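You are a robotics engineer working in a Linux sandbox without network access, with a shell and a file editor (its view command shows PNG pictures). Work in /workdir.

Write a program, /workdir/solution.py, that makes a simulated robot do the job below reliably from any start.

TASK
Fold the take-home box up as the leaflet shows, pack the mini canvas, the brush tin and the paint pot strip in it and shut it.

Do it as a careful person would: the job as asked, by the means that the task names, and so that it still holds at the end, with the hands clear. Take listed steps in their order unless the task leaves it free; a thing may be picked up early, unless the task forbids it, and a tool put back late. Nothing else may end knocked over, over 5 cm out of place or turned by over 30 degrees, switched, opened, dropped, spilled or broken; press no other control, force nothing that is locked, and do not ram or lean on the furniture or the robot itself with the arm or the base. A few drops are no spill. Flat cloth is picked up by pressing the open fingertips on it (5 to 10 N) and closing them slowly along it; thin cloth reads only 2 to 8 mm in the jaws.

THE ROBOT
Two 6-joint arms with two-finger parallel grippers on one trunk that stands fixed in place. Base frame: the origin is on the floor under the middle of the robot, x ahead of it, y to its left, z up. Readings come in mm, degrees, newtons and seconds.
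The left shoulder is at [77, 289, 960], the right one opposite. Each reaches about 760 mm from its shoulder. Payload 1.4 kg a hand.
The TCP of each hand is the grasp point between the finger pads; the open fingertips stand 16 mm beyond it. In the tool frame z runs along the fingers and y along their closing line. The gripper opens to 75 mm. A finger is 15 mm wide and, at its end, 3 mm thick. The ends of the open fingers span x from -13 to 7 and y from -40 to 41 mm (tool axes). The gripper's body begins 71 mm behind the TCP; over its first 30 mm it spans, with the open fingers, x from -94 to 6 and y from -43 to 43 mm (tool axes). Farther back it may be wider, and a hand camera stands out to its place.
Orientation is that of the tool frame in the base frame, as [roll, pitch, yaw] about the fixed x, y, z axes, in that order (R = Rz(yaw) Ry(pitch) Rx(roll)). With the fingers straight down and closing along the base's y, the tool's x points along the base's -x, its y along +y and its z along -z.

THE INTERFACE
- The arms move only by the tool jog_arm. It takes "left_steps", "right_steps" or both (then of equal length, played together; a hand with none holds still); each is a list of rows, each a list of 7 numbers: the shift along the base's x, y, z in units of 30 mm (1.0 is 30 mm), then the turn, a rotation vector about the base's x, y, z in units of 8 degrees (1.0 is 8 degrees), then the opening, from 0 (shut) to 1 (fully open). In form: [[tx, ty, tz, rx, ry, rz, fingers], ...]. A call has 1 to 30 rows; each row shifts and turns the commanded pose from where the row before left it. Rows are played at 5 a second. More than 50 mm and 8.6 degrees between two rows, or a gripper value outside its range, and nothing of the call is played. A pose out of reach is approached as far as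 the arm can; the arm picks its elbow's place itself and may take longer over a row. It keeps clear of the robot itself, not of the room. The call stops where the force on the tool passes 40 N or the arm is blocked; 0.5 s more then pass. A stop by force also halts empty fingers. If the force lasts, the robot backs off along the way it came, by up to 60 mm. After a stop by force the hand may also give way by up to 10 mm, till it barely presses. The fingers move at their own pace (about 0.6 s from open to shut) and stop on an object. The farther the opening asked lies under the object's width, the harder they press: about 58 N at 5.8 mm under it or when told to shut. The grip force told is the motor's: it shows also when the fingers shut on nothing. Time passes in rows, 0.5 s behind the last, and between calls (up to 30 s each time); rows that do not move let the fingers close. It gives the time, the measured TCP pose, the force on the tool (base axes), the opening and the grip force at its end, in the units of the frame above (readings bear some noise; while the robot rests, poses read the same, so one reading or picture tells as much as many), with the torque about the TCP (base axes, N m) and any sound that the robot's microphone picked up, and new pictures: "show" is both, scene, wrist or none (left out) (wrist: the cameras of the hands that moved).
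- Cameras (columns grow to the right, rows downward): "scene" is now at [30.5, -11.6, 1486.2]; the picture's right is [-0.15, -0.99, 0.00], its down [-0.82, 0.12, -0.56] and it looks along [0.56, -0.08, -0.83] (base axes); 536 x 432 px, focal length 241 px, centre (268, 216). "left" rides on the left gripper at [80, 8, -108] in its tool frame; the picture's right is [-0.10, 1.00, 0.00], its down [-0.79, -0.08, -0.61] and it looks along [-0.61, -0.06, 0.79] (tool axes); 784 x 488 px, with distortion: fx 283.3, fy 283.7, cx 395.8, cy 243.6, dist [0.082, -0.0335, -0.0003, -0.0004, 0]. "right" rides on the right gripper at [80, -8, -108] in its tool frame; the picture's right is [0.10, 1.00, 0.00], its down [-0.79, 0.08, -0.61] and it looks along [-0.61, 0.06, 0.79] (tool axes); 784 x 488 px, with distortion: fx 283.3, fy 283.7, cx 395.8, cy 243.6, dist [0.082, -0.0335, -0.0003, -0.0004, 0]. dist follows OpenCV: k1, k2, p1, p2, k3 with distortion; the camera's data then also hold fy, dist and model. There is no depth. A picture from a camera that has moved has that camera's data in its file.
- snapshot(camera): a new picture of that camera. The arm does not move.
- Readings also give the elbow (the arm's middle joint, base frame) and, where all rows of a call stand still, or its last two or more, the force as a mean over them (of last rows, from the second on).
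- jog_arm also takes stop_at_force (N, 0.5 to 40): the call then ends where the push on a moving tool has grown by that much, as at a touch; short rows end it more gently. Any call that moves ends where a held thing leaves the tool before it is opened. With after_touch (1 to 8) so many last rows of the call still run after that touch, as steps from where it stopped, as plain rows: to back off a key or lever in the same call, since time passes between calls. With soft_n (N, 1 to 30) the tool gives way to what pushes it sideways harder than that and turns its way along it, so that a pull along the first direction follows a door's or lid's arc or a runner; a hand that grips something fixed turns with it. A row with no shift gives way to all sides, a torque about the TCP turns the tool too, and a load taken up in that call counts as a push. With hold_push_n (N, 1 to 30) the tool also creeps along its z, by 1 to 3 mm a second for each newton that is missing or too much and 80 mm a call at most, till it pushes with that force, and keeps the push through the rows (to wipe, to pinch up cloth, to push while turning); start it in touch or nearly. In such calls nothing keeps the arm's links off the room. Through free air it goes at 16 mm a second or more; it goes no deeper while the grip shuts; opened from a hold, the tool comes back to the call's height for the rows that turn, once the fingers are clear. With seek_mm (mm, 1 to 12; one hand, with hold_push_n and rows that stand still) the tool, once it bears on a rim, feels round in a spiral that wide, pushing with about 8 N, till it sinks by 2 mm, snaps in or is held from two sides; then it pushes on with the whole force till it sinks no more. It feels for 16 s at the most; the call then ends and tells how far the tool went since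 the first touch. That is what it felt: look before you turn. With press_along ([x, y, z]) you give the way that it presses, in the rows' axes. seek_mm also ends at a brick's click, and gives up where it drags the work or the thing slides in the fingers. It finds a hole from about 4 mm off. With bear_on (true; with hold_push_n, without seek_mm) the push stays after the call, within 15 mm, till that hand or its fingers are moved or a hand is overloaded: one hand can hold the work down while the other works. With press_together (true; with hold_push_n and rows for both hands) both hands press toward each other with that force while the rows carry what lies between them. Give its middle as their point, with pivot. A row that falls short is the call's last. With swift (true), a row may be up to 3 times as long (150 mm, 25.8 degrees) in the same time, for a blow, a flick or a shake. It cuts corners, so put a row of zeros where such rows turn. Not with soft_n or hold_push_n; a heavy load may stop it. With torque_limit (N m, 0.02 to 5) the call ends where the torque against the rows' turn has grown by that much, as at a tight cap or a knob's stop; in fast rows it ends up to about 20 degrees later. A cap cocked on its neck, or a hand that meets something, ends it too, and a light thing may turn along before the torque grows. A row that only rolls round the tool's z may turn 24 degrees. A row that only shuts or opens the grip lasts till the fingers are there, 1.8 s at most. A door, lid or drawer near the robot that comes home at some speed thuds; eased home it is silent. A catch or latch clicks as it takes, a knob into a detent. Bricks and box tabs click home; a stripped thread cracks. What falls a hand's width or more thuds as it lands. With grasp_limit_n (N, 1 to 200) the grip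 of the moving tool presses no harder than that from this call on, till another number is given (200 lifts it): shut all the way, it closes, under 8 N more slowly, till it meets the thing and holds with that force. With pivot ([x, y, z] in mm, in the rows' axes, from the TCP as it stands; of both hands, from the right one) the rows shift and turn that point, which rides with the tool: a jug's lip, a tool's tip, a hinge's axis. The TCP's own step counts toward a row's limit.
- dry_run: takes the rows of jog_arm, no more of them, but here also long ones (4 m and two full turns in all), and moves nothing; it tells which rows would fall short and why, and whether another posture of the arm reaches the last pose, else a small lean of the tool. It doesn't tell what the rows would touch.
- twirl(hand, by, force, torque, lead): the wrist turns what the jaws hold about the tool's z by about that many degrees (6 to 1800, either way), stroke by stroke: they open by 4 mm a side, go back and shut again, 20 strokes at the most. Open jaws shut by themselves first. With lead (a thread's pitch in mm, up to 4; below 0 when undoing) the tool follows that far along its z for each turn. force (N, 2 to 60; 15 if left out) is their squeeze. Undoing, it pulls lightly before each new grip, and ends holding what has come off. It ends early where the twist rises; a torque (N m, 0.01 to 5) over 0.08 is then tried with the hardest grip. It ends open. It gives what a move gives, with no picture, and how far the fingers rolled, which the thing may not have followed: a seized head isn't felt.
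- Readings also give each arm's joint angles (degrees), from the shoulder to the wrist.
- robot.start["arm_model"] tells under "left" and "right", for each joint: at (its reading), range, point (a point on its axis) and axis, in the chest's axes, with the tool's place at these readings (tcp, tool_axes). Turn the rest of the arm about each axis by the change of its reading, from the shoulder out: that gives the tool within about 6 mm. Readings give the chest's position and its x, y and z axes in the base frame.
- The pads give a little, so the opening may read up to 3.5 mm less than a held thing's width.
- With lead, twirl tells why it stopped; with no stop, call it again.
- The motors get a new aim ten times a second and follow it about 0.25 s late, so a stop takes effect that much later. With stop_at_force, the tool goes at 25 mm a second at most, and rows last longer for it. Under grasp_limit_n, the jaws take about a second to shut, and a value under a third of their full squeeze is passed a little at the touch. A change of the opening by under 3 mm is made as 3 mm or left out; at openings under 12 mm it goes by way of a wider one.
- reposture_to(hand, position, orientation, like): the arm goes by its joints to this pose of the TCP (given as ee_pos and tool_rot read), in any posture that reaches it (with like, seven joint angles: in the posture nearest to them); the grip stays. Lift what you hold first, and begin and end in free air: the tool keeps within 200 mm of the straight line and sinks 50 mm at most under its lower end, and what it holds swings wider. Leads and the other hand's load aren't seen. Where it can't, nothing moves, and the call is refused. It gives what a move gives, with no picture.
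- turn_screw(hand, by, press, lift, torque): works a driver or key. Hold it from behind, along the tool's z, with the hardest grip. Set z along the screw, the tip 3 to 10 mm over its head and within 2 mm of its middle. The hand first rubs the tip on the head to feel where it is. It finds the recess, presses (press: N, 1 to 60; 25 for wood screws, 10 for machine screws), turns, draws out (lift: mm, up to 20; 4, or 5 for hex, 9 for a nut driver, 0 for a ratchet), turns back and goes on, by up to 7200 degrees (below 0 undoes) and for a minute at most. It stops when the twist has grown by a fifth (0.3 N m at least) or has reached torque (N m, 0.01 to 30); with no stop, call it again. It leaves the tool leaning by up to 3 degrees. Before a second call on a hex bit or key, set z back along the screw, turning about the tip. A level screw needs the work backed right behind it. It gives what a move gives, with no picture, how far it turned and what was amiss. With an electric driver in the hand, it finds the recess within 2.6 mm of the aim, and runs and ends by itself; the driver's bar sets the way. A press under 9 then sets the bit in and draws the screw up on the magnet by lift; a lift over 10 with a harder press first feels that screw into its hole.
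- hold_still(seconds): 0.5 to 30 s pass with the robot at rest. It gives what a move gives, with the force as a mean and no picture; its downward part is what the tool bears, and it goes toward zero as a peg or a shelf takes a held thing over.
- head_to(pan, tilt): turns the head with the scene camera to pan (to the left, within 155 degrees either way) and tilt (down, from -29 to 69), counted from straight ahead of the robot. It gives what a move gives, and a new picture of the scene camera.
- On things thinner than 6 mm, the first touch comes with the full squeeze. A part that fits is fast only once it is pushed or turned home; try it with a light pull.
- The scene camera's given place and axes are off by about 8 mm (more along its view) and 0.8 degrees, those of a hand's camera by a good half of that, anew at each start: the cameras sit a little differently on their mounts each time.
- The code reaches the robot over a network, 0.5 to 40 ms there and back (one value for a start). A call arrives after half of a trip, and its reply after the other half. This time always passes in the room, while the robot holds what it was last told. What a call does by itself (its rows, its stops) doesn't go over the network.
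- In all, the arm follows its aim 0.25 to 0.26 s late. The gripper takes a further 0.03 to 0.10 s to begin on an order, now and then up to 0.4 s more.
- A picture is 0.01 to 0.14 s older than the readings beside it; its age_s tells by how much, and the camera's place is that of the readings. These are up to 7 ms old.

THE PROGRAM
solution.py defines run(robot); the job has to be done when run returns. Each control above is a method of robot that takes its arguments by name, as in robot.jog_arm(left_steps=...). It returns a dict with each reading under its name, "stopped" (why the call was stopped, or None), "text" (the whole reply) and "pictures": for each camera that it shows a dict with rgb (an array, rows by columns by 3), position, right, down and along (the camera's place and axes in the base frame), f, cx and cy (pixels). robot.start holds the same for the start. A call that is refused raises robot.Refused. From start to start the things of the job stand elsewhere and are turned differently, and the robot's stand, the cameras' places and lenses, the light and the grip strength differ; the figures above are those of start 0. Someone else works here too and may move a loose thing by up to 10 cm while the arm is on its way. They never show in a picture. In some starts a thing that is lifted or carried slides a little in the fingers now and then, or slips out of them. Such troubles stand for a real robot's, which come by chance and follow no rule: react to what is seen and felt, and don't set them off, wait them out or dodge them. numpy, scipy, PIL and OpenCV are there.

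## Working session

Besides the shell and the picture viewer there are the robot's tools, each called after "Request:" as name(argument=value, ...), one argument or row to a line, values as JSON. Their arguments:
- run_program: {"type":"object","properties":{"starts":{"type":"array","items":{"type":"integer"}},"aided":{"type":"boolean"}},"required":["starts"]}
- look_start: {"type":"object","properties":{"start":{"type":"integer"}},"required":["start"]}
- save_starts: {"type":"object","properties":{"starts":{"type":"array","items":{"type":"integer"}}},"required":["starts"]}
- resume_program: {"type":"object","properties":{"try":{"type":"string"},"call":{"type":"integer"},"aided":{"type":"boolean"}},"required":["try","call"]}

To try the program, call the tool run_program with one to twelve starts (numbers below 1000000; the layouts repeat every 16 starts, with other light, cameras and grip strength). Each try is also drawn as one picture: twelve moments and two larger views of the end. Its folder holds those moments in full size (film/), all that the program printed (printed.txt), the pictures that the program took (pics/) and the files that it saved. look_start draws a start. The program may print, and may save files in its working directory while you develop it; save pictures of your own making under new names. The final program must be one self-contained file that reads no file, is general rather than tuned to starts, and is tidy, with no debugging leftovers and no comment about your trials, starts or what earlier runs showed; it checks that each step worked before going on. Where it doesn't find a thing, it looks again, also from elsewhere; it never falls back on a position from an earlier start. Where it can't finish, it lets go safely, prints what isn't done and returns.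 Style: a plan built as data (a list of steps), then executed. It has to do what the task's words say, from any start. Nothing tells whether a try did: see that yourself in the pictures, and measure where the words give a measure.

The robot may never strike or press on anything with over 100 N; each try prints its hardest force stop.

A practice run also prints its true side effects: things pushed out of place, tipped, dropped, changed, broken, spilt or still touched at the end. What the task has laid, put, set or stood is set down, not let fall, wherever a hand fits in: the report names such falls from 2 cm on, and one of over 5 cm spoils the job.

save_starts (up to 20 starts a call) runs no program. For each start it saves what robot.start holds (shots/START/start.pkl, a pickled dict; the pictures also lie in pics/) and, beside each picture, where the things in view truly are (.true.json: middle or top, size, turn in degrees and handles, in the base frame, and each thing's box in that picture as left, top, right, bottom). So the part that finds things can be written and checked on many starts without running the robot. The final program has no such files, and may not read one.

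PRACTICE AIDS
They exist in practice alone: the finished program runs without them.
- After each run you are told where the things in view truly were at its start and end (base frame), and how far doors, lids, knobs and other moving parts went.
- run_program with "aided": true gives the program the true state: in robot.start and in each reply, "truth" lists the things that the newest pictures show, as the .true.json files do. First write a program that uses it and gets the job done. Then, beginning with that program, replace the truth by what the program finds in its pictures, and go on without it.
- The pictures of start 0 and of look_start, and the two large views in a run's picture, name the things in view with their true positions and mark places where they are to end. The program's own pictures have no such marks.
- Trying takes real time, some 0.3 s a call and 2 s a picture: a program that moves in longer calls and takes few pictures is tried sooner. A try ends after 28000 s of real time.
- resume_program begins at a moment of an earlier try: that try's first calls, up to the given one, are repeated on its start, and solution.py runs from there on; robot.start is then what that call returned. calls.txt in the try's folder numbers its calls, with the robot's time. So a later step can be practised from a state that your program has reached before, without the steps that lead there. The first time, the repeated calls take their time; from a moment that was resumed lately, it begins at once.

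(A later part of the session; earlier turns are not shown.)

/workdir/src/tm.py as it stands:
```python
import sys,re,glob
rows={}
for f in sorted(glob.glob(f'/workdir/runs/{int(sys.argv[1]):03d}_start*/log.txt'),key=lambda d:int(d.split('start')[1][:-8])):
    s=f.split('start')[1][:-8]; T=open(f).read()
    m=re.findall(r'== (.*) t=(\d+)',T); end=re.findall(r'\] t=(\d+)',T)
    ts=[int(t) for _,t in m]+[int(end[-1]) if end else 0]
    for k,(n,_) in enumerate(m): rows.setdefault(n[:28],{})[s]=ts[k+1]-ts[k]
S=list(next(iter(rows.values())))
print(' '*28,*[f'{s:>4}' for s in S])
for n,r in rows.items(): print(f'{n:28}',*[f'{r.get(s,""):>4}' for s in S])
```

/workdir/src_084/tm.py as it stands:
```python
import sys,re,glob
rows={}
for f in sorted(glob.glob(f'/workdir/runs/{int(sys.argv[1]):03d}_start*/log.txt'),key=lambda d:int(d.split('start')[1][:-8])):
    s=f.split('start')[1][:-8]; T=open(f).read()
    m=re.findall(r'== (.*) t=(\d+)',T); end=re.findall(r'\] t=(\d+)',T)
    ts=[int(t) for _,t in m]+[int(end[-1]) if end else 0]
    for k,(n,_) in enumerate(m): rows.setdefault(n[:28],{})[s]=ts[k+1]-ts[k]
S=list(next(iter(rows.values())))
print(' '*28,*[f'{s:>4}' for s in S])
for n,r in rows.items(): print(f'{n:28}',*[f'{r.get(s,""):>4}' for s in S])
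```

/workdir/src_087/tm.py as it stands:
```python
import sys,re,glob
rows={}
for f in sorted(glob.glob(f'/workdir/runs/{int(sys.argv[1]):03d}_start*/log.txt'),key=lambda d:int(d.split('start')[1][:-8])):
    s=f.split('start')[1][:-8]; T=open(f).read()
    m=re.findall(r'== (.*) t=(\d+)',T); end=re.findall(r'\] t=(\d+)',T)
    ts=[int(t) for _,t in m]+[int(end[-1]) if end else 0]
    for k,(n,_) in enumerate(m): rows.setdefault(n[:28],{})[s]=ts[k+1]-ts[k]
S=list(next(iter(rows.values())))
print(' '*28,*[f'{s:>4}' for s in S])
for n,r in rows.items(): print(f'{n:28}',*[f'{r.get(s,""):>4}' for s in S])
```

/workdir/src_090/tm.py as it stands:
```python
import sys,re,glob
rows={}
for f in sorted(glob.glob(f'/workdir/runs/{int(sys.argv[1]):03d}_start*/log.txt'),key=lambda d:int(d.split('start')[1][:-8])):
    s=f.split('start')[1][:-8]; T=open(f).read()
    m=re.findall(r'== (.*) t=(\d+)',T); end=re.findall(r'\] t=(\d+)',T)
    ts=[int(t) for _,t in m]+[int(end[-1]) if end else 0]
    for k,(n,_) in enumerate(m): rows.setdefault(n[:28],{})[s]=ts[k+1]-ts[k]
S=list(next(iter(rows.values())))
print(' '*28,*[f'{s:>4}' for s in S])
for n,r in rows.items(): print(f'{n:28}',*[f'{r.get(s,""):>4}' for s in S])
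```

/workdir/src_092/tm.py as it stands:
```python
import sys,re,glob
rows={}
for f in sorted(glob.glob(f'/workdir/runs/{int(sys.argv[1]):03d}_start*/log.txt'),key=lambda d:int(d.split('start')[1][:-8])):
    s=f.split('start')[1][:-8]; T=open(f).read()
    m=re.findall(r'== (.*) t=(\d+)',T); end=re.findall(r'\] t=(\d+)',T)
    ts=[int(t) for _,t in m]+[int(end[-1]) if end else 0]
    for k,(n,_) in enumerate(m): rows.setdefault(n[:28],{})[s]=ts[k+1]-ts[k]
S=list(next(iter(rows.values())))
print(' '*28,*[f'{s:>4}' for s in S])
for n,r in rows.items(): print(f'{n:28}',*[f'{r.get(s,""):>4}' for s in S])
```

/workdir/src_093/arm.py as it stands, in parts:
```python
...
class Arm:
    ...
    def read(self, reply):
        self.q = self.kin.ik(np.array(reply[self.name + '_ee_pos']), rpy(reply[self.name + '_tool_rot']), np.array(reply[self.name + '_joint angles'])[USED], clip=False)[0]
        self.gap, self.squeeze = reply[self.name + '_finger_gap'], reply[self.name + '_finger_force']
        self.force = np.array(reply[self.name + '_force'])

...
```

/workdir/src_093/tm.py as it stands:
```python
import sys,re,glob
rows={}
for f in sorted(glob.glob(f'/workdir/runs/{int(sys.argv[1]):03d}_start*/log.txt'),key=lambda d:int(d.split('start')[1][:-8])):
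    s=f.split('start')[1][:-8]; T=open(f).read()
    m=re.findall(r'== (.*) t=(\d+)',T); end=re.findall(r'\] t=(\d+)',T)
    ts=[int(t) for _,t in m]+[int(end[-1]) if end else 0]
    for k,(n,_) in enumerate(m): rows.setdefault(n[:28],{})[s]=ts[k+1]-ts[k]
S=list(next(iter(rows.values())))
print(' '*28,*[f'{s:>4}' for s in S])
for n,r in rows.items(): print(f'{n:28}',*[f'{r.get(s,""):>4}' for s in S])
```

```bash
cd /workdir/runs; grep -H -E "TROUBLE|force on the tool|blocked|poor " 093_start{80,81,82,85,86,89,90,91,92}/log.txt | sed 's#/log.txt##' | cut -c1-170; cd ../src; python3 tm.py 93 | cut -c1-220; sed -n '/== shut the lid/,$p' ../runs/093_start92/log.txt | cut -c1-150
```

```text
093_start80:   ! 172 stopped in row 9 (right hand): the arm was blocked (hand on something 
093_start80:   ! 188 stopped in row 22 (right hand): the arm was blocked (hand on something
093_start80:   ! 193 stopped in row 22 (right hand): the arm was blocked (hand on something
093_start80:   ! 211 stopped in row 21 (right hand): the arm was blocked; the commanded pos
093_start80:   ! 217 stopped in row 21 (right hand): the arm was blocked; the commanded pos
093_start80:   ! 222 stopped in row 21 (right hand): the arm was blocked; the commanded pos
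093_start80:   ! 335 stopped in row 22 (right hand): the force on the tool passed its limit
093_start80:604 TROUBLE the left hand cannot reach [423. -50. 758.] [39. 85. 16. 84. 84. 43.] 
093_start80:   ! 682 stopped in row 2 (left hand): the force on the tool passed its limit a
093_start80:   ! 741 stopped in row 21 (right hand): the arm was blocked (hand on something
093_start80:   ! 861 stopped in row 3 (right hand): the force on the tool passed its limit 
093_start81:   ! 157 stopped in row 4 (right hand): the force on the tool passed its limit 
093_start81:   ! 491 stopped in row 9 (right hand): the arm was blocked (hand on something 
093_start81:   ! 496 stopped in row 19 (right hand): the arm was blocked (hand on something
093_start81:   ! 501 stopped in row 19 (right hand): the arm was blocked (hand on something
093_start81:   ! 508 stopped in row 3 (right hand): the arm was blocked (hand on something 
093_start81:   ! 513 stopped in row 19 (right hand): the arm was blocked (hand on something
093_start81:   ! 551 stopped in row 4 (right hand): the force on the tool passed its limit 
093_start82:   ! 133 stopped in row 17 (right hand): the arm was blocked; the commanded pos
093_start82:   ! 139 stopped in row 3 (right hand): the arm was blocked (hand on something 
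093_start82:   ! 144 stopped in row 17 (right hand): the arm was blocked (hand on something
093_start82:   ! 263 stopped in row 4 (right hand): the force on the tool passed its limit 
093_start82:   ! 624 stopped in row 19 (right hand): the arm was blocked (hand on something
093_start85:   ! 390 stopped in row 2 (left hand): the force on the tool passed its limit a
093_start86:   ! 116 stopped in row 3 (right hand): the arm was blocked (hand on something 
093_start86:   ! 450 stopped in row 17 (right hand): the arm was blocked (hand on something
093_start89:   ! 115 stopped in row 4 (right hand): the force on the tool passed its limit 
093_start89:   ! 582 stopped in row 3 (right hand): the force on the tool passed its limit 
093_start89:   ! 591 stopped in row 2 (right hand): the force on the tool passed its limit 
093_start90:   ! 101 stopped in row 20 (right hand): the arm was blocked; the commanded pos
093_start90:   ! 329 stopped in row 4 (right hand): the force on the tool passed its limit 
093_start90:367 poor aim [93|48%] r -0.2,0.4,-0.0,1.4,1.3,-1.5 
093_start90:   ! 510 stopped in row 2 (right hand): the force on the tool passed its limit 
093_start91:   ! 383 stopped in row 4 (right hand): the force on the tool passed its limit 
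093_start91:   ! 562 stopped in row 20 (right hand): the arm was blocked; the commanded pos
093_start92:   ! 472 stopped in row 3 (left hand): the force on the tool passed its limit a
093_start92:   ! 551 stopped in row 3 (right hand): the arm was blocked; the commanded pose
093_start92:   ! 566 stopped in row 18 (right hand): the arm was blocked; the commanded pos
093_start92:   ! 848 stopped in row 9 (left hand): the force on the tool passed its limit a
093_start92:859 poor 30 [183,220,117|50,48,62%] 411,-131,192 back=92 lid=73 flap=89 bearN=89 bearF=66 
093_start92:900 TROUBLE the lid does not come over 
                               80   81   82   84   85   86   87   89   90   91   92   94
find the blank and the thing    2    3    3    3    3    3    3    3    3    2    3    2
find the hands                  4    3    4    3    3    3    4    3    3    4    3    4
make room                     159   80   61   30   57   32   64   31   32   61   28  350
lay the blank straight         53   34   74   18   23   68   35   42   34   56   84     
calibrate the left hand        21   21   22   21   22   21   22   22   22   21   21     
calibrate the right hand       23   23   22   23   22   22   23   23   23   23   22     
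fold the far side up          201   52   80   50   54   52   51  109   68   50   50     
fold the near side up         240  142  180   88   93   69  278   82  187  103  103     
turn the near back ear in      72   86   93   55   73   64   74   73   76   77   87     
turn the far back ear in       41   42   44   40   43   41   43   42   46   47   43     
turn the far front ear in      41   44   41   38   38   35   37   36   40   42   68     
turn the near front ear in     53   48   52   50   52   49   52   53   54   50   74     
crease the wall top            96   87  110   93   89   89   93   93   97  208   92     
fold the front wall up and r  250  110  227  272  113  104  120  109  122  109  118     
fold the flap in               50   48   50        66   78   78   76   65   48   92     
fold the far wing up           69  101   70        85   68   95   81   81   72   99     
fold the far wing in           35   39   34        36   37  212   38    0   72   35     
fold the near wing up         342   86  188       138  129       125  106  115   91     
fold the near wing in          34   35   37        37   47        49   33   38   52     
keep the near back ear in       0    0    0         0    0         0    0    0    0     
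keep the far back ear in        0   66   74         0    0         0   64    0    0     
bring the tub within reach o   21   44   33        22   57        39   44   23   38     
pack the brush tin             49   44   48        45   45        47   49   87   44     
pack the mini canvas           37   39   73        38  312        39   75   41   34     
pack the paint pot strip       51   45  114       138   50        43   72  116   42     
fold the back wall up           7   58   65        61   57        58   62   58   60     
shut the lid                       100   98        97  100        95   98  101  331     
CKPT 26 803 == shut the lid t=1383
805 aim [318|85%] l 0.2,0.2,-0.3,-0.4,1.5,2.6 
809 fork l 11,-89,46 e=1,-1,-0/-0,-0,-0 F=-1,-5,13 g=20.7/3 
811 aim [213|96%] r 0.0,0.0,0.1,1.7,0.1,-1.4 
817 over r -3,65,107 e=-3,-3,3/-1,0,0 F=4,-1,2 g=74.7/0 
820 L50 x=[0.5 0.6 0.6] r 1,71,76 e=1,1,-3/1,-0,0 F=-1,0,2 g=74.7/0 
821 L59 x=[0.5 0.2 0.2] r -0,68,72 e=-0,1,1/2,0,1 F=-3,2,0 g=74.7/0 
824 L67 x=[0.9 0.6 1.3] r -2,65,61 e=-2,1,-2/0,1,0 F=-0,-0,2 g=74.9/1 
CKPT l 824 827 ready l 10,-117,81 e=-0,-1,-1/-0,0,-0 F=3,-1,1 g=0.0/43 
833 swept x=[-0.3 -1.9  0.2] l 10,-70,64 e=-0,3,1/0,0,-0 F=3,-4,-0 g=0.0/42 
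835 down x=[-0.1 -2.5  0.7] l 9,-73,46 e=-1,1,-1/0,0,0 F=-0,-0,3 g=0.0/42 
836 L73 r -2,65,62 e=-2,3,3/1,1,1 F=2,2,6 g=74.9/1 
837 L78 r -2,65,66 e=-2,4,9/2,0,1 F=1,2,8 g=74.9/1 
838 L82 r -3,68,62 e=-3,9,7/4,1,1 F=2,1,6 g=74.9/1 
838 left l 9,-73,45 e=-1,2,-2/0,1,0 F=1,-0,0 g=0.0/42 
839 out l 8,-110,84 e=-2,0,-1/-0,0,0 F=-2,3,-1 g=0.0/42 
   ! 848 stopped in row 9 (left hand): the force on the tool passed its limit a
849 pressed l 2,-68,91 e=-0,-0,1/0,0,0 F=1,-5,5 g=40.1/1 
859 unexplained bearF 90 
859 poor 30 [183,220,117|50,48,62%] 411,-131,192 back=92 lid=73 flap=89 bearN=89 bearF=66 
859 unexplained bearF 89 
859 look [249,376,207|66,84,76%] 400,-140,185 wingN=110 bearF=82 
865 pressed l 4,-62,54 e=4,0,-2/-1,-0,-0 F=3,-6,15 g=39.4/0 
873 look [271,489,243|65,83,85%] 402,-163,185 back=46 lid=45 bearF=85 
875 aim [310|86%] l 0.0,0.0,-0.4,-0.3,2.2,0.5 
881 fork l 13,-88,44 e=2,0,-3/0,-1,-1 F=3,-7,16 g=21.2/4 
884 aim [76|61%] r 0.1,0.5,0.4,1.3,1.0,-1.0 
888 over r 4,64,91 e=4,-4,-1/-0,-1,0 F=-3,1,-1 g=74.7/0 
891 L50 x=[ 0.7  1.  -1.3] r -2,68,82 e=-2,-3,3/-0,1,1 F=-1,-1,8 g=74.3/0 
894 L59 x=[ 1.2 -0.5 -5.9] r -2,66,79 e=-2,-1,8/0,0,-0 F=0,1,16 g=74.0/0 
897 L67 x=[ 0.9 -0.6 -7.5] r -2,59,78 e=-2,-5,15/-2,-0,-1 F=-2,2,19 g=74.0/0 
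900 TROUBLE the lid does not come over 
908 look [352,438|86,88%] 402,-166,185 back=51 lid=48 flap=72 wingN=103 bearF=90 wingF=86 
910 aim [327|87%] l 0.2,0.3,-0.3,0.3,2.1,0.7 
916 fork l 9,-88,44 e=-1,1,-2/0,0,-0 F=1,-7,15 g=20.9/5 
918 aim [79|86%] r -0.2,0.3,0.2,0.4,0.4,-2.1 
922 over r -3,68,80 e=-2,-1,-4/1,1,0 F=-3,1,-0 g=74.7/0 
925 L50 x=[0.7 1.3 0.6] r -2,68,79 e=-2,-2,0/0,1,0 F=0,-0,4 g=74.5/0 
928 L59 x=[ 1.5 -0.2 -3.1] r -3,67,77 e=-3,1,6/0,1,-0 F=-1,3,11 g=74.3/0 
931 L67 x=[ 1.6 -1.  -7.1] r -4,61,76 e=-4,-3,13/-1,-0,-1 F=-1,3,17 g=74.0/0 
CKPT l 931 934 ready l 9,-117,81 e=-1,-1,-1/-0,0,0 F=3,-3,1 g=0.0/43 
941 swept x=[-0.1 -2.3  0.1] l 10,-70,65 e=0,3,2/1,0,-0 F=3,-4,0 g=0.0/43 
943 down x=[ 0.1 -2.8  0.9] l 9,-74,45 e=-1,1,-2/0,0,0 F=2,1,3 g=0.0/43 
944 L73 r -2,63,72 e=-2,1,12/0,0,-0 F=-2,2,10 g=74.3/0 
951 ready l 8,-115,89 e=-2,1,7/0,0,0 F=-1,1,-2 g=0.0/43 
959 swept x=[ 0.2 -2.1 -0.6] l 9,-72,63 e=-1,1,-0/0,0,-0 F=1,-4,-0 g=0.0/43 
962 down x=[-0.  -2.6  0.1] l 10,-75,51 e=0,-0,4/0,0,0 F=1,-1,-2 g=0.0/42 
963 L73 r -2,62,71 e=-2,1,11/-0,0,-1 F=-2,3,8 g=74.7/0 
964 L78 r -2,61,68 e=-1,1,11/-0,0,-0 F=-2,2,11 g=74.9/1 
965 L82 r -6,70,56 e=-6,10,1/4,2,0 F=0,-1,3 g=74.9/0 
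965 left l 7,-75,53 e=-3,1,6/-0,2,-0 F=0,0,-0 g=0.0/43 
966 out l 15,-107,91 e=5,2,6/1,-1,-0 F=-3,3,0 g=0.0/43 
973 pressed l 4,-65,52 e=4,-2,-4/-2,-0,0 F=1,-2,12 g=40.0/0 
983 unexplained bearN 90 
983 unexplained bearF 90 
983 look [274,374,270|81,86,85%] 404,-172,185 back=88 lid=93 flap=88 bearN=77 bearF=73 
END [] t=1714
real 05:07:47 - 05:57:34
```

```bash
cd /workdir/runs; sed -n '/== fold the front wall/,/== fold the flap/p' 093_start80/log.txt | cut -c1-130 | grep -vE "curl (60|75)|open l|nudged"; sed -n '/== fold the front wall/,/== fold the flap/p' 093_start82/log.txt | cut -c1-130 | grep -vE "curl (60|75)|open l|nudged";  sed -n '/== pack the mini/,/== pack the paint/p' 093_start86/log.txt | cut -c1-130; sed -n '/== fold the near wing up/,/== fold the near wing in/p' 093_start80/log.txt | cut -c1-130 | grep -E "stroke|look|glance|!"; ls 093_start92/pics | tail -42 | grep png | tr '\n' ' '
```

```text
CKPT 13 546 == fold the front wall up and roll it over  t=1006
548 aim [218|89%] r -0.0,-0.5,0.2,-0.6,-0.8,-0.1 
552 hold r 19,20,5 e=1,-0,1/1,-0,0 F=2,1,27 g=0.0/44 
574 up l 20,-95,49 e=2,1,3/1,-1,-0 F=-0,-3,-1 g=0.0/44 
578 curl 88 l 15,-68,54 e=-3,3,7/1,0,0 F=3,-4,6 g=50.2/0 
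584 side 1 (42, 25) r 85,42,36 e=-1,0,3/0,-1,1 F=1,-1,2 g=2.3/30 
590 side -1 (42, 25) r -87,41,37 e=-1,-1,4/-0,0,0 F=-3,1,4 g=2.3/30 
CKPT u 590 591 curl 100 l 15,-68,33 e=-3,3,-11/-0,1,0 F=2,-4,4 g=47.2/0 
592 curl 108 l 16,-69,21 e=-2,3,-19/-1,1,0 F=3,-3,5 g=47.3/1 
   ! 593  left hand out of reach, approached as far as the arm can: ro
593 low l 16,-79,12 e=0,0,0/0,0,0 F=2,-1,2 g=26.9/5 
   ! 594  right hand out of reach, approached as far as the arm can: r
   ! 595  right hand out of reach, approached as far as the arm can: r
   ! 596  right hand out of reach, approached as far as the arm can: r
   ! 597  right hand out of reach, approached as far as the arm can: r
   ! 598  right hand out of reach, approached as far as the arm can: r
599 alone l 16,-78,11 e=-0,1,-1/0,0,-0 F=-1,-1,3 g=27.2/1 
   ! 600 stopped in row 3 (left hand): the held thing left the tool; the comman
604 shut l 13,-82,15 e=-5,5,1/1,1,-0 F=-3,5,0 g=8.4/58 
604 TROUBLE the left hand cannot reach [423. -50. 758.] [39. 85. 16. 84. 84. 43.] 
   ! 609  heard: thud
612 look [393,307|88,84%] 451,-128,180 front=55 inner=70 fearN=92 bearN=98 sideF=79 fearF=101 
614 aim [215|88%] r 0.3,-0.1,-0.2,-0.7,-0.6,0.6 
624 look [443,277|92,81%] 417,-114,182 sideF=75 
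626 aim [287|89%] r 0.3,0.0,-0.1,1.6,-2.3,0.7 
629 hold r 22,21,5 e=4,1,1/-0,-1,0 F=2,3,28 g=0.0/43 
631 aim [267|88%] l -0.1,-0.0,-0.2,3.4,2.0,0.3 
652 up l 19,-99,45 e=1,-2,-2/-1,-0,0 F=2,-4,2 g=0.0/42 
656 curl 88 l 17,-68,48 e=-1,3,0/0,0,0 F=2,-2,5 g=50.4/1 
662 side 1 (42, 25) r 87,42,33 e=1,0,0/-0,-0,1 F=1,0,3 g=2.3/30 
667 side -1 (42, 25) r -88,40,44 e=-2,-2,11/-0,1,0 F=-1,0,4 g=2.3/30 
CKPT u 667 668 curl 100 l 20,-71,25 e=2,1,-18/-2,1,0 F=3,-3,0 g=47.5/0 
   ! 669  left hand out of reach, approached as far as the arm can: ro the left forearm leant on something, up to 4 N
669 low l 19,-80,7 e=0,0,0/0,0,0 F=0,-0,1 g=27.2/1 
   ! 670  right hand out of reach, approached as far as the arm can: r
   ! 671  right hand out of reach, approached as far as the arm can: r
   ! 672  right hand out of reach, approached as far as the arm can: r
   ! 673  right hand out of reach, approached as far as the arm can: r
   ! 674  right hand out of reach, approached as far as the arm can: r
675 alone l 18,-81,6 e=-1,-1,-1/-1,0,-0 F=2,-2,2 g=27.0/1 
   ! 678 stopped in row 4 (left hand): the held thing left the tool; the comman
680 shut l 18,-91,11 e=0,-4,-3/-1,0,-0 F=0,-0,-1 g=8.3/58 
681 hard l 14,-89,6 e=-4,-1,-6/1,0,0 F=-4,1,13 g=8.4/58 
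   ! 682 stopped in row 2 (left hand): the force on the tool passed its limit a
683 ironed l 11,-92,2 e=0,-0,0/0,-0,0 F=0,-0,1 g=18.4/0 
685 again l 20,-86,15 e=2,1,-1/1,-1,0 F=-1,-0,-2 g=13.7/0 
687 shut l 19,-87,2 e=0,0,-12/0,-1,0 F=-3,3,-3 g=8.4/58 
688 hard l 20,-87,4 e=1,1,-8/1,-1,1 F=-4,2,14 g=8.4/58 
689 ironed l 17,-89,2 e=-1,-1,-8/0,-0,0 F=-2,2,14 g=8.9/26 
691 again l 19,-87,16 e=1,-0,-0/0,-1,0 F=-2,0,-2 g=13.8/0 
693 shut l 19,-86,3 e=1,1,-11/0,-1,0 F=-3,3,-2 g=8.4/58 
   ! 694  heard: click, click
694 hard l 21,-87,4 e=3,1,-8/1,-1,1 F=-4,2,13 g=8.4/58 
702 look [367,282|87,81%] 424,-115,182 front=90 top=90 inner=90 sideN=90 sideF=90 fearF=90 
CKPT 14 702 == fold the flap in t=1256
CKPT 13 445 == fold the front wall up and roll it over  t=786
447 aim [269|92%] r -0.3,-0.5,-0.2,-1.0,0.8,-1.0 
450 hold r 20,21,4 e=2,1,0/0,-0,0 F=0,3,24 g=0.0/43 
471 up l 15,-90,61 e=-2,6,14/3,2,-0 F=3,-2,7 g=0.0/46 
475 curl 88 l 14,-54,71 e=-4,16,23/5,0,-0 F=2,-3,13 g=49.3/0 
481 side 1 (42, 25) r 87,43,33 e=1,1,-0/-0,-0,0 F=1,1,1 g=2.2/31 
487 side -1 (42, 25) r -87,41,37 e=-1,-1,4/-0,0,-0 F=-2,1,3 g=2.2/30 
CKPT u 487 488 curl 100 l 14,-56,65 e=-4,14,21/4,1,0 F=2,-5,14 g=46.1/0 
489 curl 108 l 14,-55,62 e=-4,15,22/4,1,0 F=2,-5,19 g=46.1/0 
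490 curl 114 l 12,-56,62 e=-5,16,25/4,1,0 F=-1,1,16 g=46.1/0 
491 curl 116 l 13,-55,62 e=-5,16,27/4,2,0 F=-1,2,18 g=46.1/0 
492 curl 118 l 13,-56,61 e=-5,15,27/4,2,0 F=-0,-0,19 g=42.6/0 
493 curl 118 l 12,-56,61 e=-5,15,27/4,2,0 F=-0,1,20 g=42.6/0 
496 alone l 13,-56,60 e=-5,15,26/4,2,0 F=-0,-1,20 g=42.6/0 
503 look [468,347|92,86%] 422,-143,184 front=52 top=44 inner=127 
505 aim [238|86%] r 0.2,0.2,-0.5,2.1,-1.0,-0.4 
515 look [482,377|92,85%] 412,-122,185  
517 aim [332|86%] r -0.0,-0.2,-0.3,0.3,-0.6,0.3 
520 hold r 20,21,5 e=2,0,1/0,-1,0 F=2,1,27 g=0.0/44 
522 aim [227|63%] l 0.1,-0.0,-0.3,3.4,2.8,1.1 
539 up l 17,-97,46 e=-1,-0,-0/-0,0,0 F=-1,-3,-2 g=0.0/45 
543 curl 88 l 18,-70,52 e=-0,1,4/1,-1,-0 F=2,-3,8 g=50.6/1 
549 side 1 (42, 25) r 88,42,32 e=2,0,-1/0,-0,0 F=3,-1,4 g=2.2/30 
556 side -1 (42, 25) r -88,42,34 e=-1,-0,1/-0,0,0 F=-2,0,4 g=2.2/31 
CKPT u 556 557 curl 100 l 18,-69,31 e=0,2,-13/0,0,-0 F=2,-4,6 g=47.7/0 
558 curl 108 l 21,-71,19 e=3,1,-21/-1,0,0 F=2,-3,4 g=44.8/0 
   ! 559  left hand out of reach, approached as far as the arm can: ro
559 low l 22,-79,10 e=0,0,0/0,0,0 F=3,-4,4 g=26.6/2 
   ! 560  right hand out of reach, approached as far as the arm can: r
   ! 561  right hand out of reach, approached as far as the arm can: r
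   ! 562  right hand out of reach, approached as far as the arm can: r
   ! 563  right hand out of reach, approached as far as the arm can: r
   ! 564  right hand out of reach, approached as far as the arm can: r
565 alone l 22,-79,9 e=0,0,-1/-0,0,0 F=2,-3,4 g=26.6/2 
569 shut l 18,-84,12 e=0,1,-2/9,0,-0 F=-1,1,0 g=12.2/49 
570 rocked 6 l 20,-86,14 e=2,-0,1/9,-0,0 F=-3,2,6 g=8.3/59 
571 hard l 20,-82,11 e=2,3,-1/10,-2,1 F=-4,1,16 g=8.6/59 
572 ironed l 17,-85,2 e=-2,0,-8/9,-0,0 F=-3,2,13 g=9.9/15 
574 again l 22,-87,17 e=4,-2,1/8,-1,-0 F=-1,-0,-2 g=15.0/0 
   ! 576  heard: click, click
576 shut l 23,-85,16 e=5,-1,2/8,-1,0 F=-3,3,2 g=8.6/59 
584 look [370,318|86,80%] 412,-128,184 front=90 top=90 inner=90 sideN=90 fearN=90 sideF=90 fearF=90 
CKPT 14 584 == fold the flap in t=1013
CKPT 23 644 == pack the mini canvas t=1113
648 look [470,336|91,83%] 381,-88,186  
650 sight mini canvas [ 1.  2. -1.] 
650 carry right (0, 8, 8, 180) to [422. -99. 456.] at 316,172,157 
655 grip r 33,-269,14 e=-4,-3,4/-0,1,0 F=-1,-1,-2 g=0.8/0 
660 sight mini canvas [11. 29.  1.] 
660 left it at 327,201,158 
664 sight mini canvas [-2. -5. -1.] 
664 carry left (0, 0, 0, 180) to [330.  82.  55.] at 325,196,157 
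669 grip l 27,-289,5 e=1,0,-0/-0,-0,-0 F=-1,-0,3 g=49.4/25 
675 down l 35,-175,6 e=2,-1,0/-0,-0,0 F=1,0,5 g=49.4/24 
680 sight mini canvas [-1.   3.  -0.1] 
680 left it at 329,85,55 
685 look [480,363|92,89%] 381,-88,186  
687 sight mini canvas [ 2. -1.  0.] 
687 carry right (0, 0, 8, 0) to [422. -98. 276.] at 331,84,55 
692 grip r 29,-180,19 e=-3,-3,10/-1,1,1 F=1,1,-2 g=0.0/27 
698 sight mini canvas [-2. -1.  1.] 
698 left it at 329,83,56 
703 look [502,344|94,82%] 381,-88,186  
705 sight mini canvas [ 2.  1. -1.] 
705 carry right (0, 0, 8, 0) to [422. -98. 276.] at 331,84,55 
710 grip r 30,-175,12 e=-2,1,3/0,0,-0 F=0,1,2 g=0.0/22 
716 sight mini canvas [-18.  11.   0.] 
716 left it at 313,95,55 
721 look [497,366|93,87%] 381,-88,186 flap=64 
723 sight mini canvas [1. 0. 0.] 
723 carry right (0, 0, 8, 0) to [422. -98. 276.] at 314,95,55 
727 grip r 43,-188,14 e=-4,1,5/-0,0,-1 F=-1,-1,-2 g=0.0/40 
733 sight mini canvas [-17.  11.   0.] 
733 left it at 297,106,55 
738 look [497,366|93,87%] 381,-88,186  
740 sight mini canvas [ 2. -1.  0.] 
740 carry right (0, 0, 8, 0) to [422. -98. 276.] at 299,105,55 
745 grip r 57,-205,12 e=-4,-4,3/-1,1,-0 F=2,2,2 g=0.0/30 
751 sight mini canvas [-18.  13.   1.] 
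751 left it at 281,118,56 
756 look [504,372|94,88%] 381,-88,186  
758 sight mini canvas [ 2.  0. -1.] 
758 carry right (0, 0, 8, 0) to [422. -98. 276.] at 283,118,55 
763 grip r 74,-219,14 e=-1,-3,5/-1,1,-0 F=-2,-1,-2 g=0.0/40 
769 sight mini canvas [-21.  13.   2.] 
769 left it at 262,131,57 
774 sight mini canvas [-2.  0. -2.] 
774 carry left (0, 30, 0, 0) to [330.  82.  55.] at 260,131,55 
778 grip l 99,-230,7 e=1,-0,-1/-0,-0,0 F=1,-0,2 g=49.4/26 
784 down l 35,-174,7 e=2,-0,-1/-0,-0,0 F=1,-1,4 g=49.4/25 
789 sight mini canvas [-2.   2.  -0.1] 
789 left it at 328,84,55 
794 look [488,343|94,83%] 381,-88,186  
796 sight mini canvas [3. 0. 0.] 
796 carry right (0, 0, 8, 0) to [422. -98. 276.] at 331,84,55 
801 grip r 29,-178,13 e=-2,-2,4/-0,0,0 F=2,4,1 g=0.0/0 
807 sight mini canvas [-16.  10.   1.] 
807 left it at 315,94,56 
812 look [503,373|94,87%] 381,-88,186  
814 sight mini canvas [ 1.  0. -1.] 
814 carry right (0, 0, 8, 0) to [422. -98. 276.] at 316,94,55 
819 grip r 54,-180,5 e=8,7,-4/2,-2,-0 F=4,4,1 g=50.0/25 
825 down r -39,15,9 e=1,1,-2/0,-1,-0 F=1,1,8 g=50.0/25 
831 look [493,358|92,85%] 381,-88,186  
832 sight mini canvas [   0.   -12.  -179.1] 
832 left it at 422,-110,277 
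CKPT 24 832 == pack the paint pot strip t=1425
792 look [468,316|95,80%] 481,-132,179  
792 stroke wingN from 0: 30 0 1 score 10 
808 glance [74,348|86,78%] 485,-128,180 wingN=5 
816 glance [77,381|88,80%] 487,-125,181  
823 look [444,257,139|92,78,93%] 486,-125,181  
839 look [454,285|94,78%] 483,-127,180  
855 look [447,316|90,80%] 482,-125,180  
855 stroke wingN from 4: 30 0 -1 score 10 
   ! 861 stopped in row 3 (right hand): the force on the tool passed its limit 
869 glance [79,295|83,76%] 482,-125,181 wingN=-3 
882 glance [66,333|81,81%] 485,-123,183 wingN=10 
889 look [431,269,126|89,79,86%] 485,-123,183 wingF=97 
902 look [443,332|86,83%] 467,-133,183  
902 stroke wingN from 12: 30 30 -1 score 9 
   ! 908 stopped in row 5 (right hand): the held thing left the tool; the comma
915 glance [111,352|90,78%] 467,-134,183 wingN=2 
928 glance [82,365|76,82%] 469,-131,183 wingN=19 
935 glance [98,354|92,80%] 470,-133,184  
942 glance [95,357|95,80%] 469,-133,184 wingN=24 
948 glance [97,359|93,81%] 470,-134,184  
955 look [468,325,152|91,82,85%] 469,-133,184 wingN=34 
955 stroke wingN from 34: 30 0 -1 score 10 
969 glance [94,329|88,79%] 470,-133,184 wingN=80 
976 look [506,343,157|89,80,87%] 469,-133,184  
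820_scene.png 821_left.png 823_left.png 829_right.png 846_left.png 849_left.png 850_scene.png 852_left.png 858_right.png 903_left.png 906_left.png 907_scene.png 917_left.png 920_left.png 921_scene.png 923_left.png 932_right.png 955_right.png 956_scene.png 958_left.png 966_right.png 
```

```bash
cd /workdir/runs; python3 - <<'E'
import glob,re
rows=[]
for f in sorted(glob.glob('08[4-9]_start*/log.txt')+glob.glob('09[0-3]_start*/log.txt')):
    L=open(f).read().split('\n'); step=''
    for i,l in enumerate(L):
        m=re.search(r'== (.*) t=',l)
        if m: step=m[1]
        m=re.search(r'carry (\w+) (\(.*?\)) to \[(.*?)\] at (\S+)',l)
        if m:
            g=next((x for x in L[i+1:i+8] if ' grip ' in x),'')
            k=re.search(r'grip \w (\S+) e=(\S+)/.* g=([\d.]+)',g)
            if k: rows.append((m[1],eval(m[2]),float(k[3])>10,f[:11],step[:14],m[4],k[1].split(',')[2],k[2]))
from collections import Counter
print(sorted(Counter((r[0],abs(r[1][2]),r[2]) for r in rows).items()))
for r in rows:
    if (r[0]=='right' and r[1][2] or not r[2]) and not (r[3]=='093_start86' and not r[2]): print(*r)
E
sed -n '665,676p' 093_start80/calls.txt | cut -c1-200; grep -c "left hand out of reach" 09[0-3]_start*/log.txt | grep -v ":0"
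```

```text
[(('left', 0, False), 4), (('left', 0, True), 108), (('left', 8, False), 5), (('left', 8, True), 30), (('right', 0, True), 3), (('right', 8, False), 16), (('right', 8, True), 19)]
left (-15, 22, 8, 180) False 084_start30 make room 613,21,49 18 -8,1,8
left (-30, -37, -8, 0) False 084_start30 make room 631,71,63 19 -7,1,8
right (0, -15, 8, 0) True 090_start49 pack the paint 452,111,12 -1 6,7,-10
right (-15, 15, 8, 180) True 090_start52 pack the paint 333,159,5 27 0,-16,18
right (0, 0, 8, 0) True 090_start52 pack the paint 334,163,-17 6 2,1,-1
left (0, -15, 8, 180) False 090_start53 pack the mini  504,246,143 22 -6,-0,12
right (0, 0, 8, 180) True 090_start54 pack the mini  330,178,156 3 -2,4,-6
left (0, -15, 0, 0) False 090_start55 pack the brush 494,197,95 5 1,-0,-2
right (0, -15, -8, 0) True 090_start55 pack the paint 308,187,71 10 0,-2,1
right (0, -15, 8, 180) True 090_start58 pack the paint 418,150,165 3 3,1,-6
left (0, 8, 0, 0) False 091_start48 make room 500,8,84 6 -0,-0,-0
left (0, -22, 8, 180) False 092_start66 pack the brush 573,239,172 7 1,-0,-3
right (0, -15, 8, 0) True 092_start66 pack the mini  426,70,45 3 6,4,-7
right (15, -8, 8, 0) True 092_start67 pack the paint 299,177,43 6 -3,2,-2
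right (0, -15, -8, 0) True 092_start68 pack the mini  435,153,98 10 2,4,-0
right (0, -22, 8, 0) False 092_start71 pack the paint 326,189,69 16 -10,-5,6
right (0, -22, 8, 0) True 092_start71 pack the paint 332,186,70 5 4,9,-5
right (0, 0, -8, 180) True 092_start74 pack the mini  328,75,234 3 -1,9,-6
right (0, -15, 8, 180) True 092_start74 pack the paint 415,158,164 -0 6,10,-9
right (15, 0, 8, 180) True 092_start75 pack the brush 395,203,108 -1 7,-1,-9
left (0, -22, 8, 180) False 092_start75 pack the mini  485,178,134 18 -2,6,7
left (0, -30, 0, 0) False 093_start81 make room 567,28,19 1 2,-1,-7
right (0, -22, -8, 0) True 093_start82 pack the mini  435,125,79 11 0,3,0
right (0, -15, -8, 0) False 093_start82 pack the paint 416,71,46 15 -0,1,-0
right (0, -8, -8, 0) True 093_start82 pack the paint 418,63,38 5 -1,-1,-3
right (0, -22, 8, 0) False 093_start85 pack the paint 355,191,74 16 -5,-9,7
right (0, -22, 8, 0) False 093_start85 pack the paint 356,193,76 16 0,-1,1
right (0, -22, 8, 0) False 093_start85 pack the paint 351,192,88 17 0,-0,0
right (30, 0, 8, 180) True 093_start85 pack the paint 348,198,91 8 -0,1,1
right (0, 0, 8, 0) True 093_start86 pack the mini  316,94,55 5 8,7,-4
right (0, 0, -8, 180) True 093_start90 pack the mini  326,75,234 2 2,1,-6
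right (0, -22, 8, 180) False 093_start90 pack the paint 417,159,165 22 -7,-9,13
right (15, -22, 8, 180) True 093_start90 pack the paint 417,165,166 7 2,1,-3
right (15, 15, 8, 180) False 093_start91 pack the brush 394,191,107 13 2,-6,4
right (30, 0, 8, 180) False 093_start91 pack the paint 317,192,103 10 -4,-3,3
right (0, 0, 8, 180) False 093_start91 pack the paint 343,218,136 12 -6,-8,5
left (0, -8, 0, 0) False 093_start94 make room 450,-24,8 13 1,0,-1
665 1187.0 s jog_arm
666 1188.8 s jog_arm
667 1192.3 s jog_arm
668 1194.0 s jog_arm
669 1196.9 s jog_arm
670 1197.7 s jog_arm
671 1199.0 s jog_arm
672 1199.7 s jog_arm
673 1200.5 s jog_arm
674 1201.2 s jog_arm
675 1205.2 s jog_arm
676 1206.7 s jog_arm
090_start49/log.txt:10
090_start50/log.txt:11
090_start52/log.txt:5
090_start53/log.txt:1
090_start55/log.txt:30
090_start58/log.txt:2
090_start62/log.txt:10
092_start65/log.txt:1
092_start66/log.txt:1
092_start67/log.txt:1
092_start68/log.txt:1
092_start71/log.txt:1
092_start73/log.txt:1
092_start74/log.txt:1
092_start75/log.txt:2
093_start80/log.txt:2
093_start81/log.txt:3
093_start82/log.txt:1
093_start84/log.txt:1
093_start85/log.txt:1
093_start86/log.txt:1
093_start87/log.txt:1
093_start89/log.txt:1
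093_start90/log.txt:1
093_start91/log.txt:1
093_start92/log.txt:1
```

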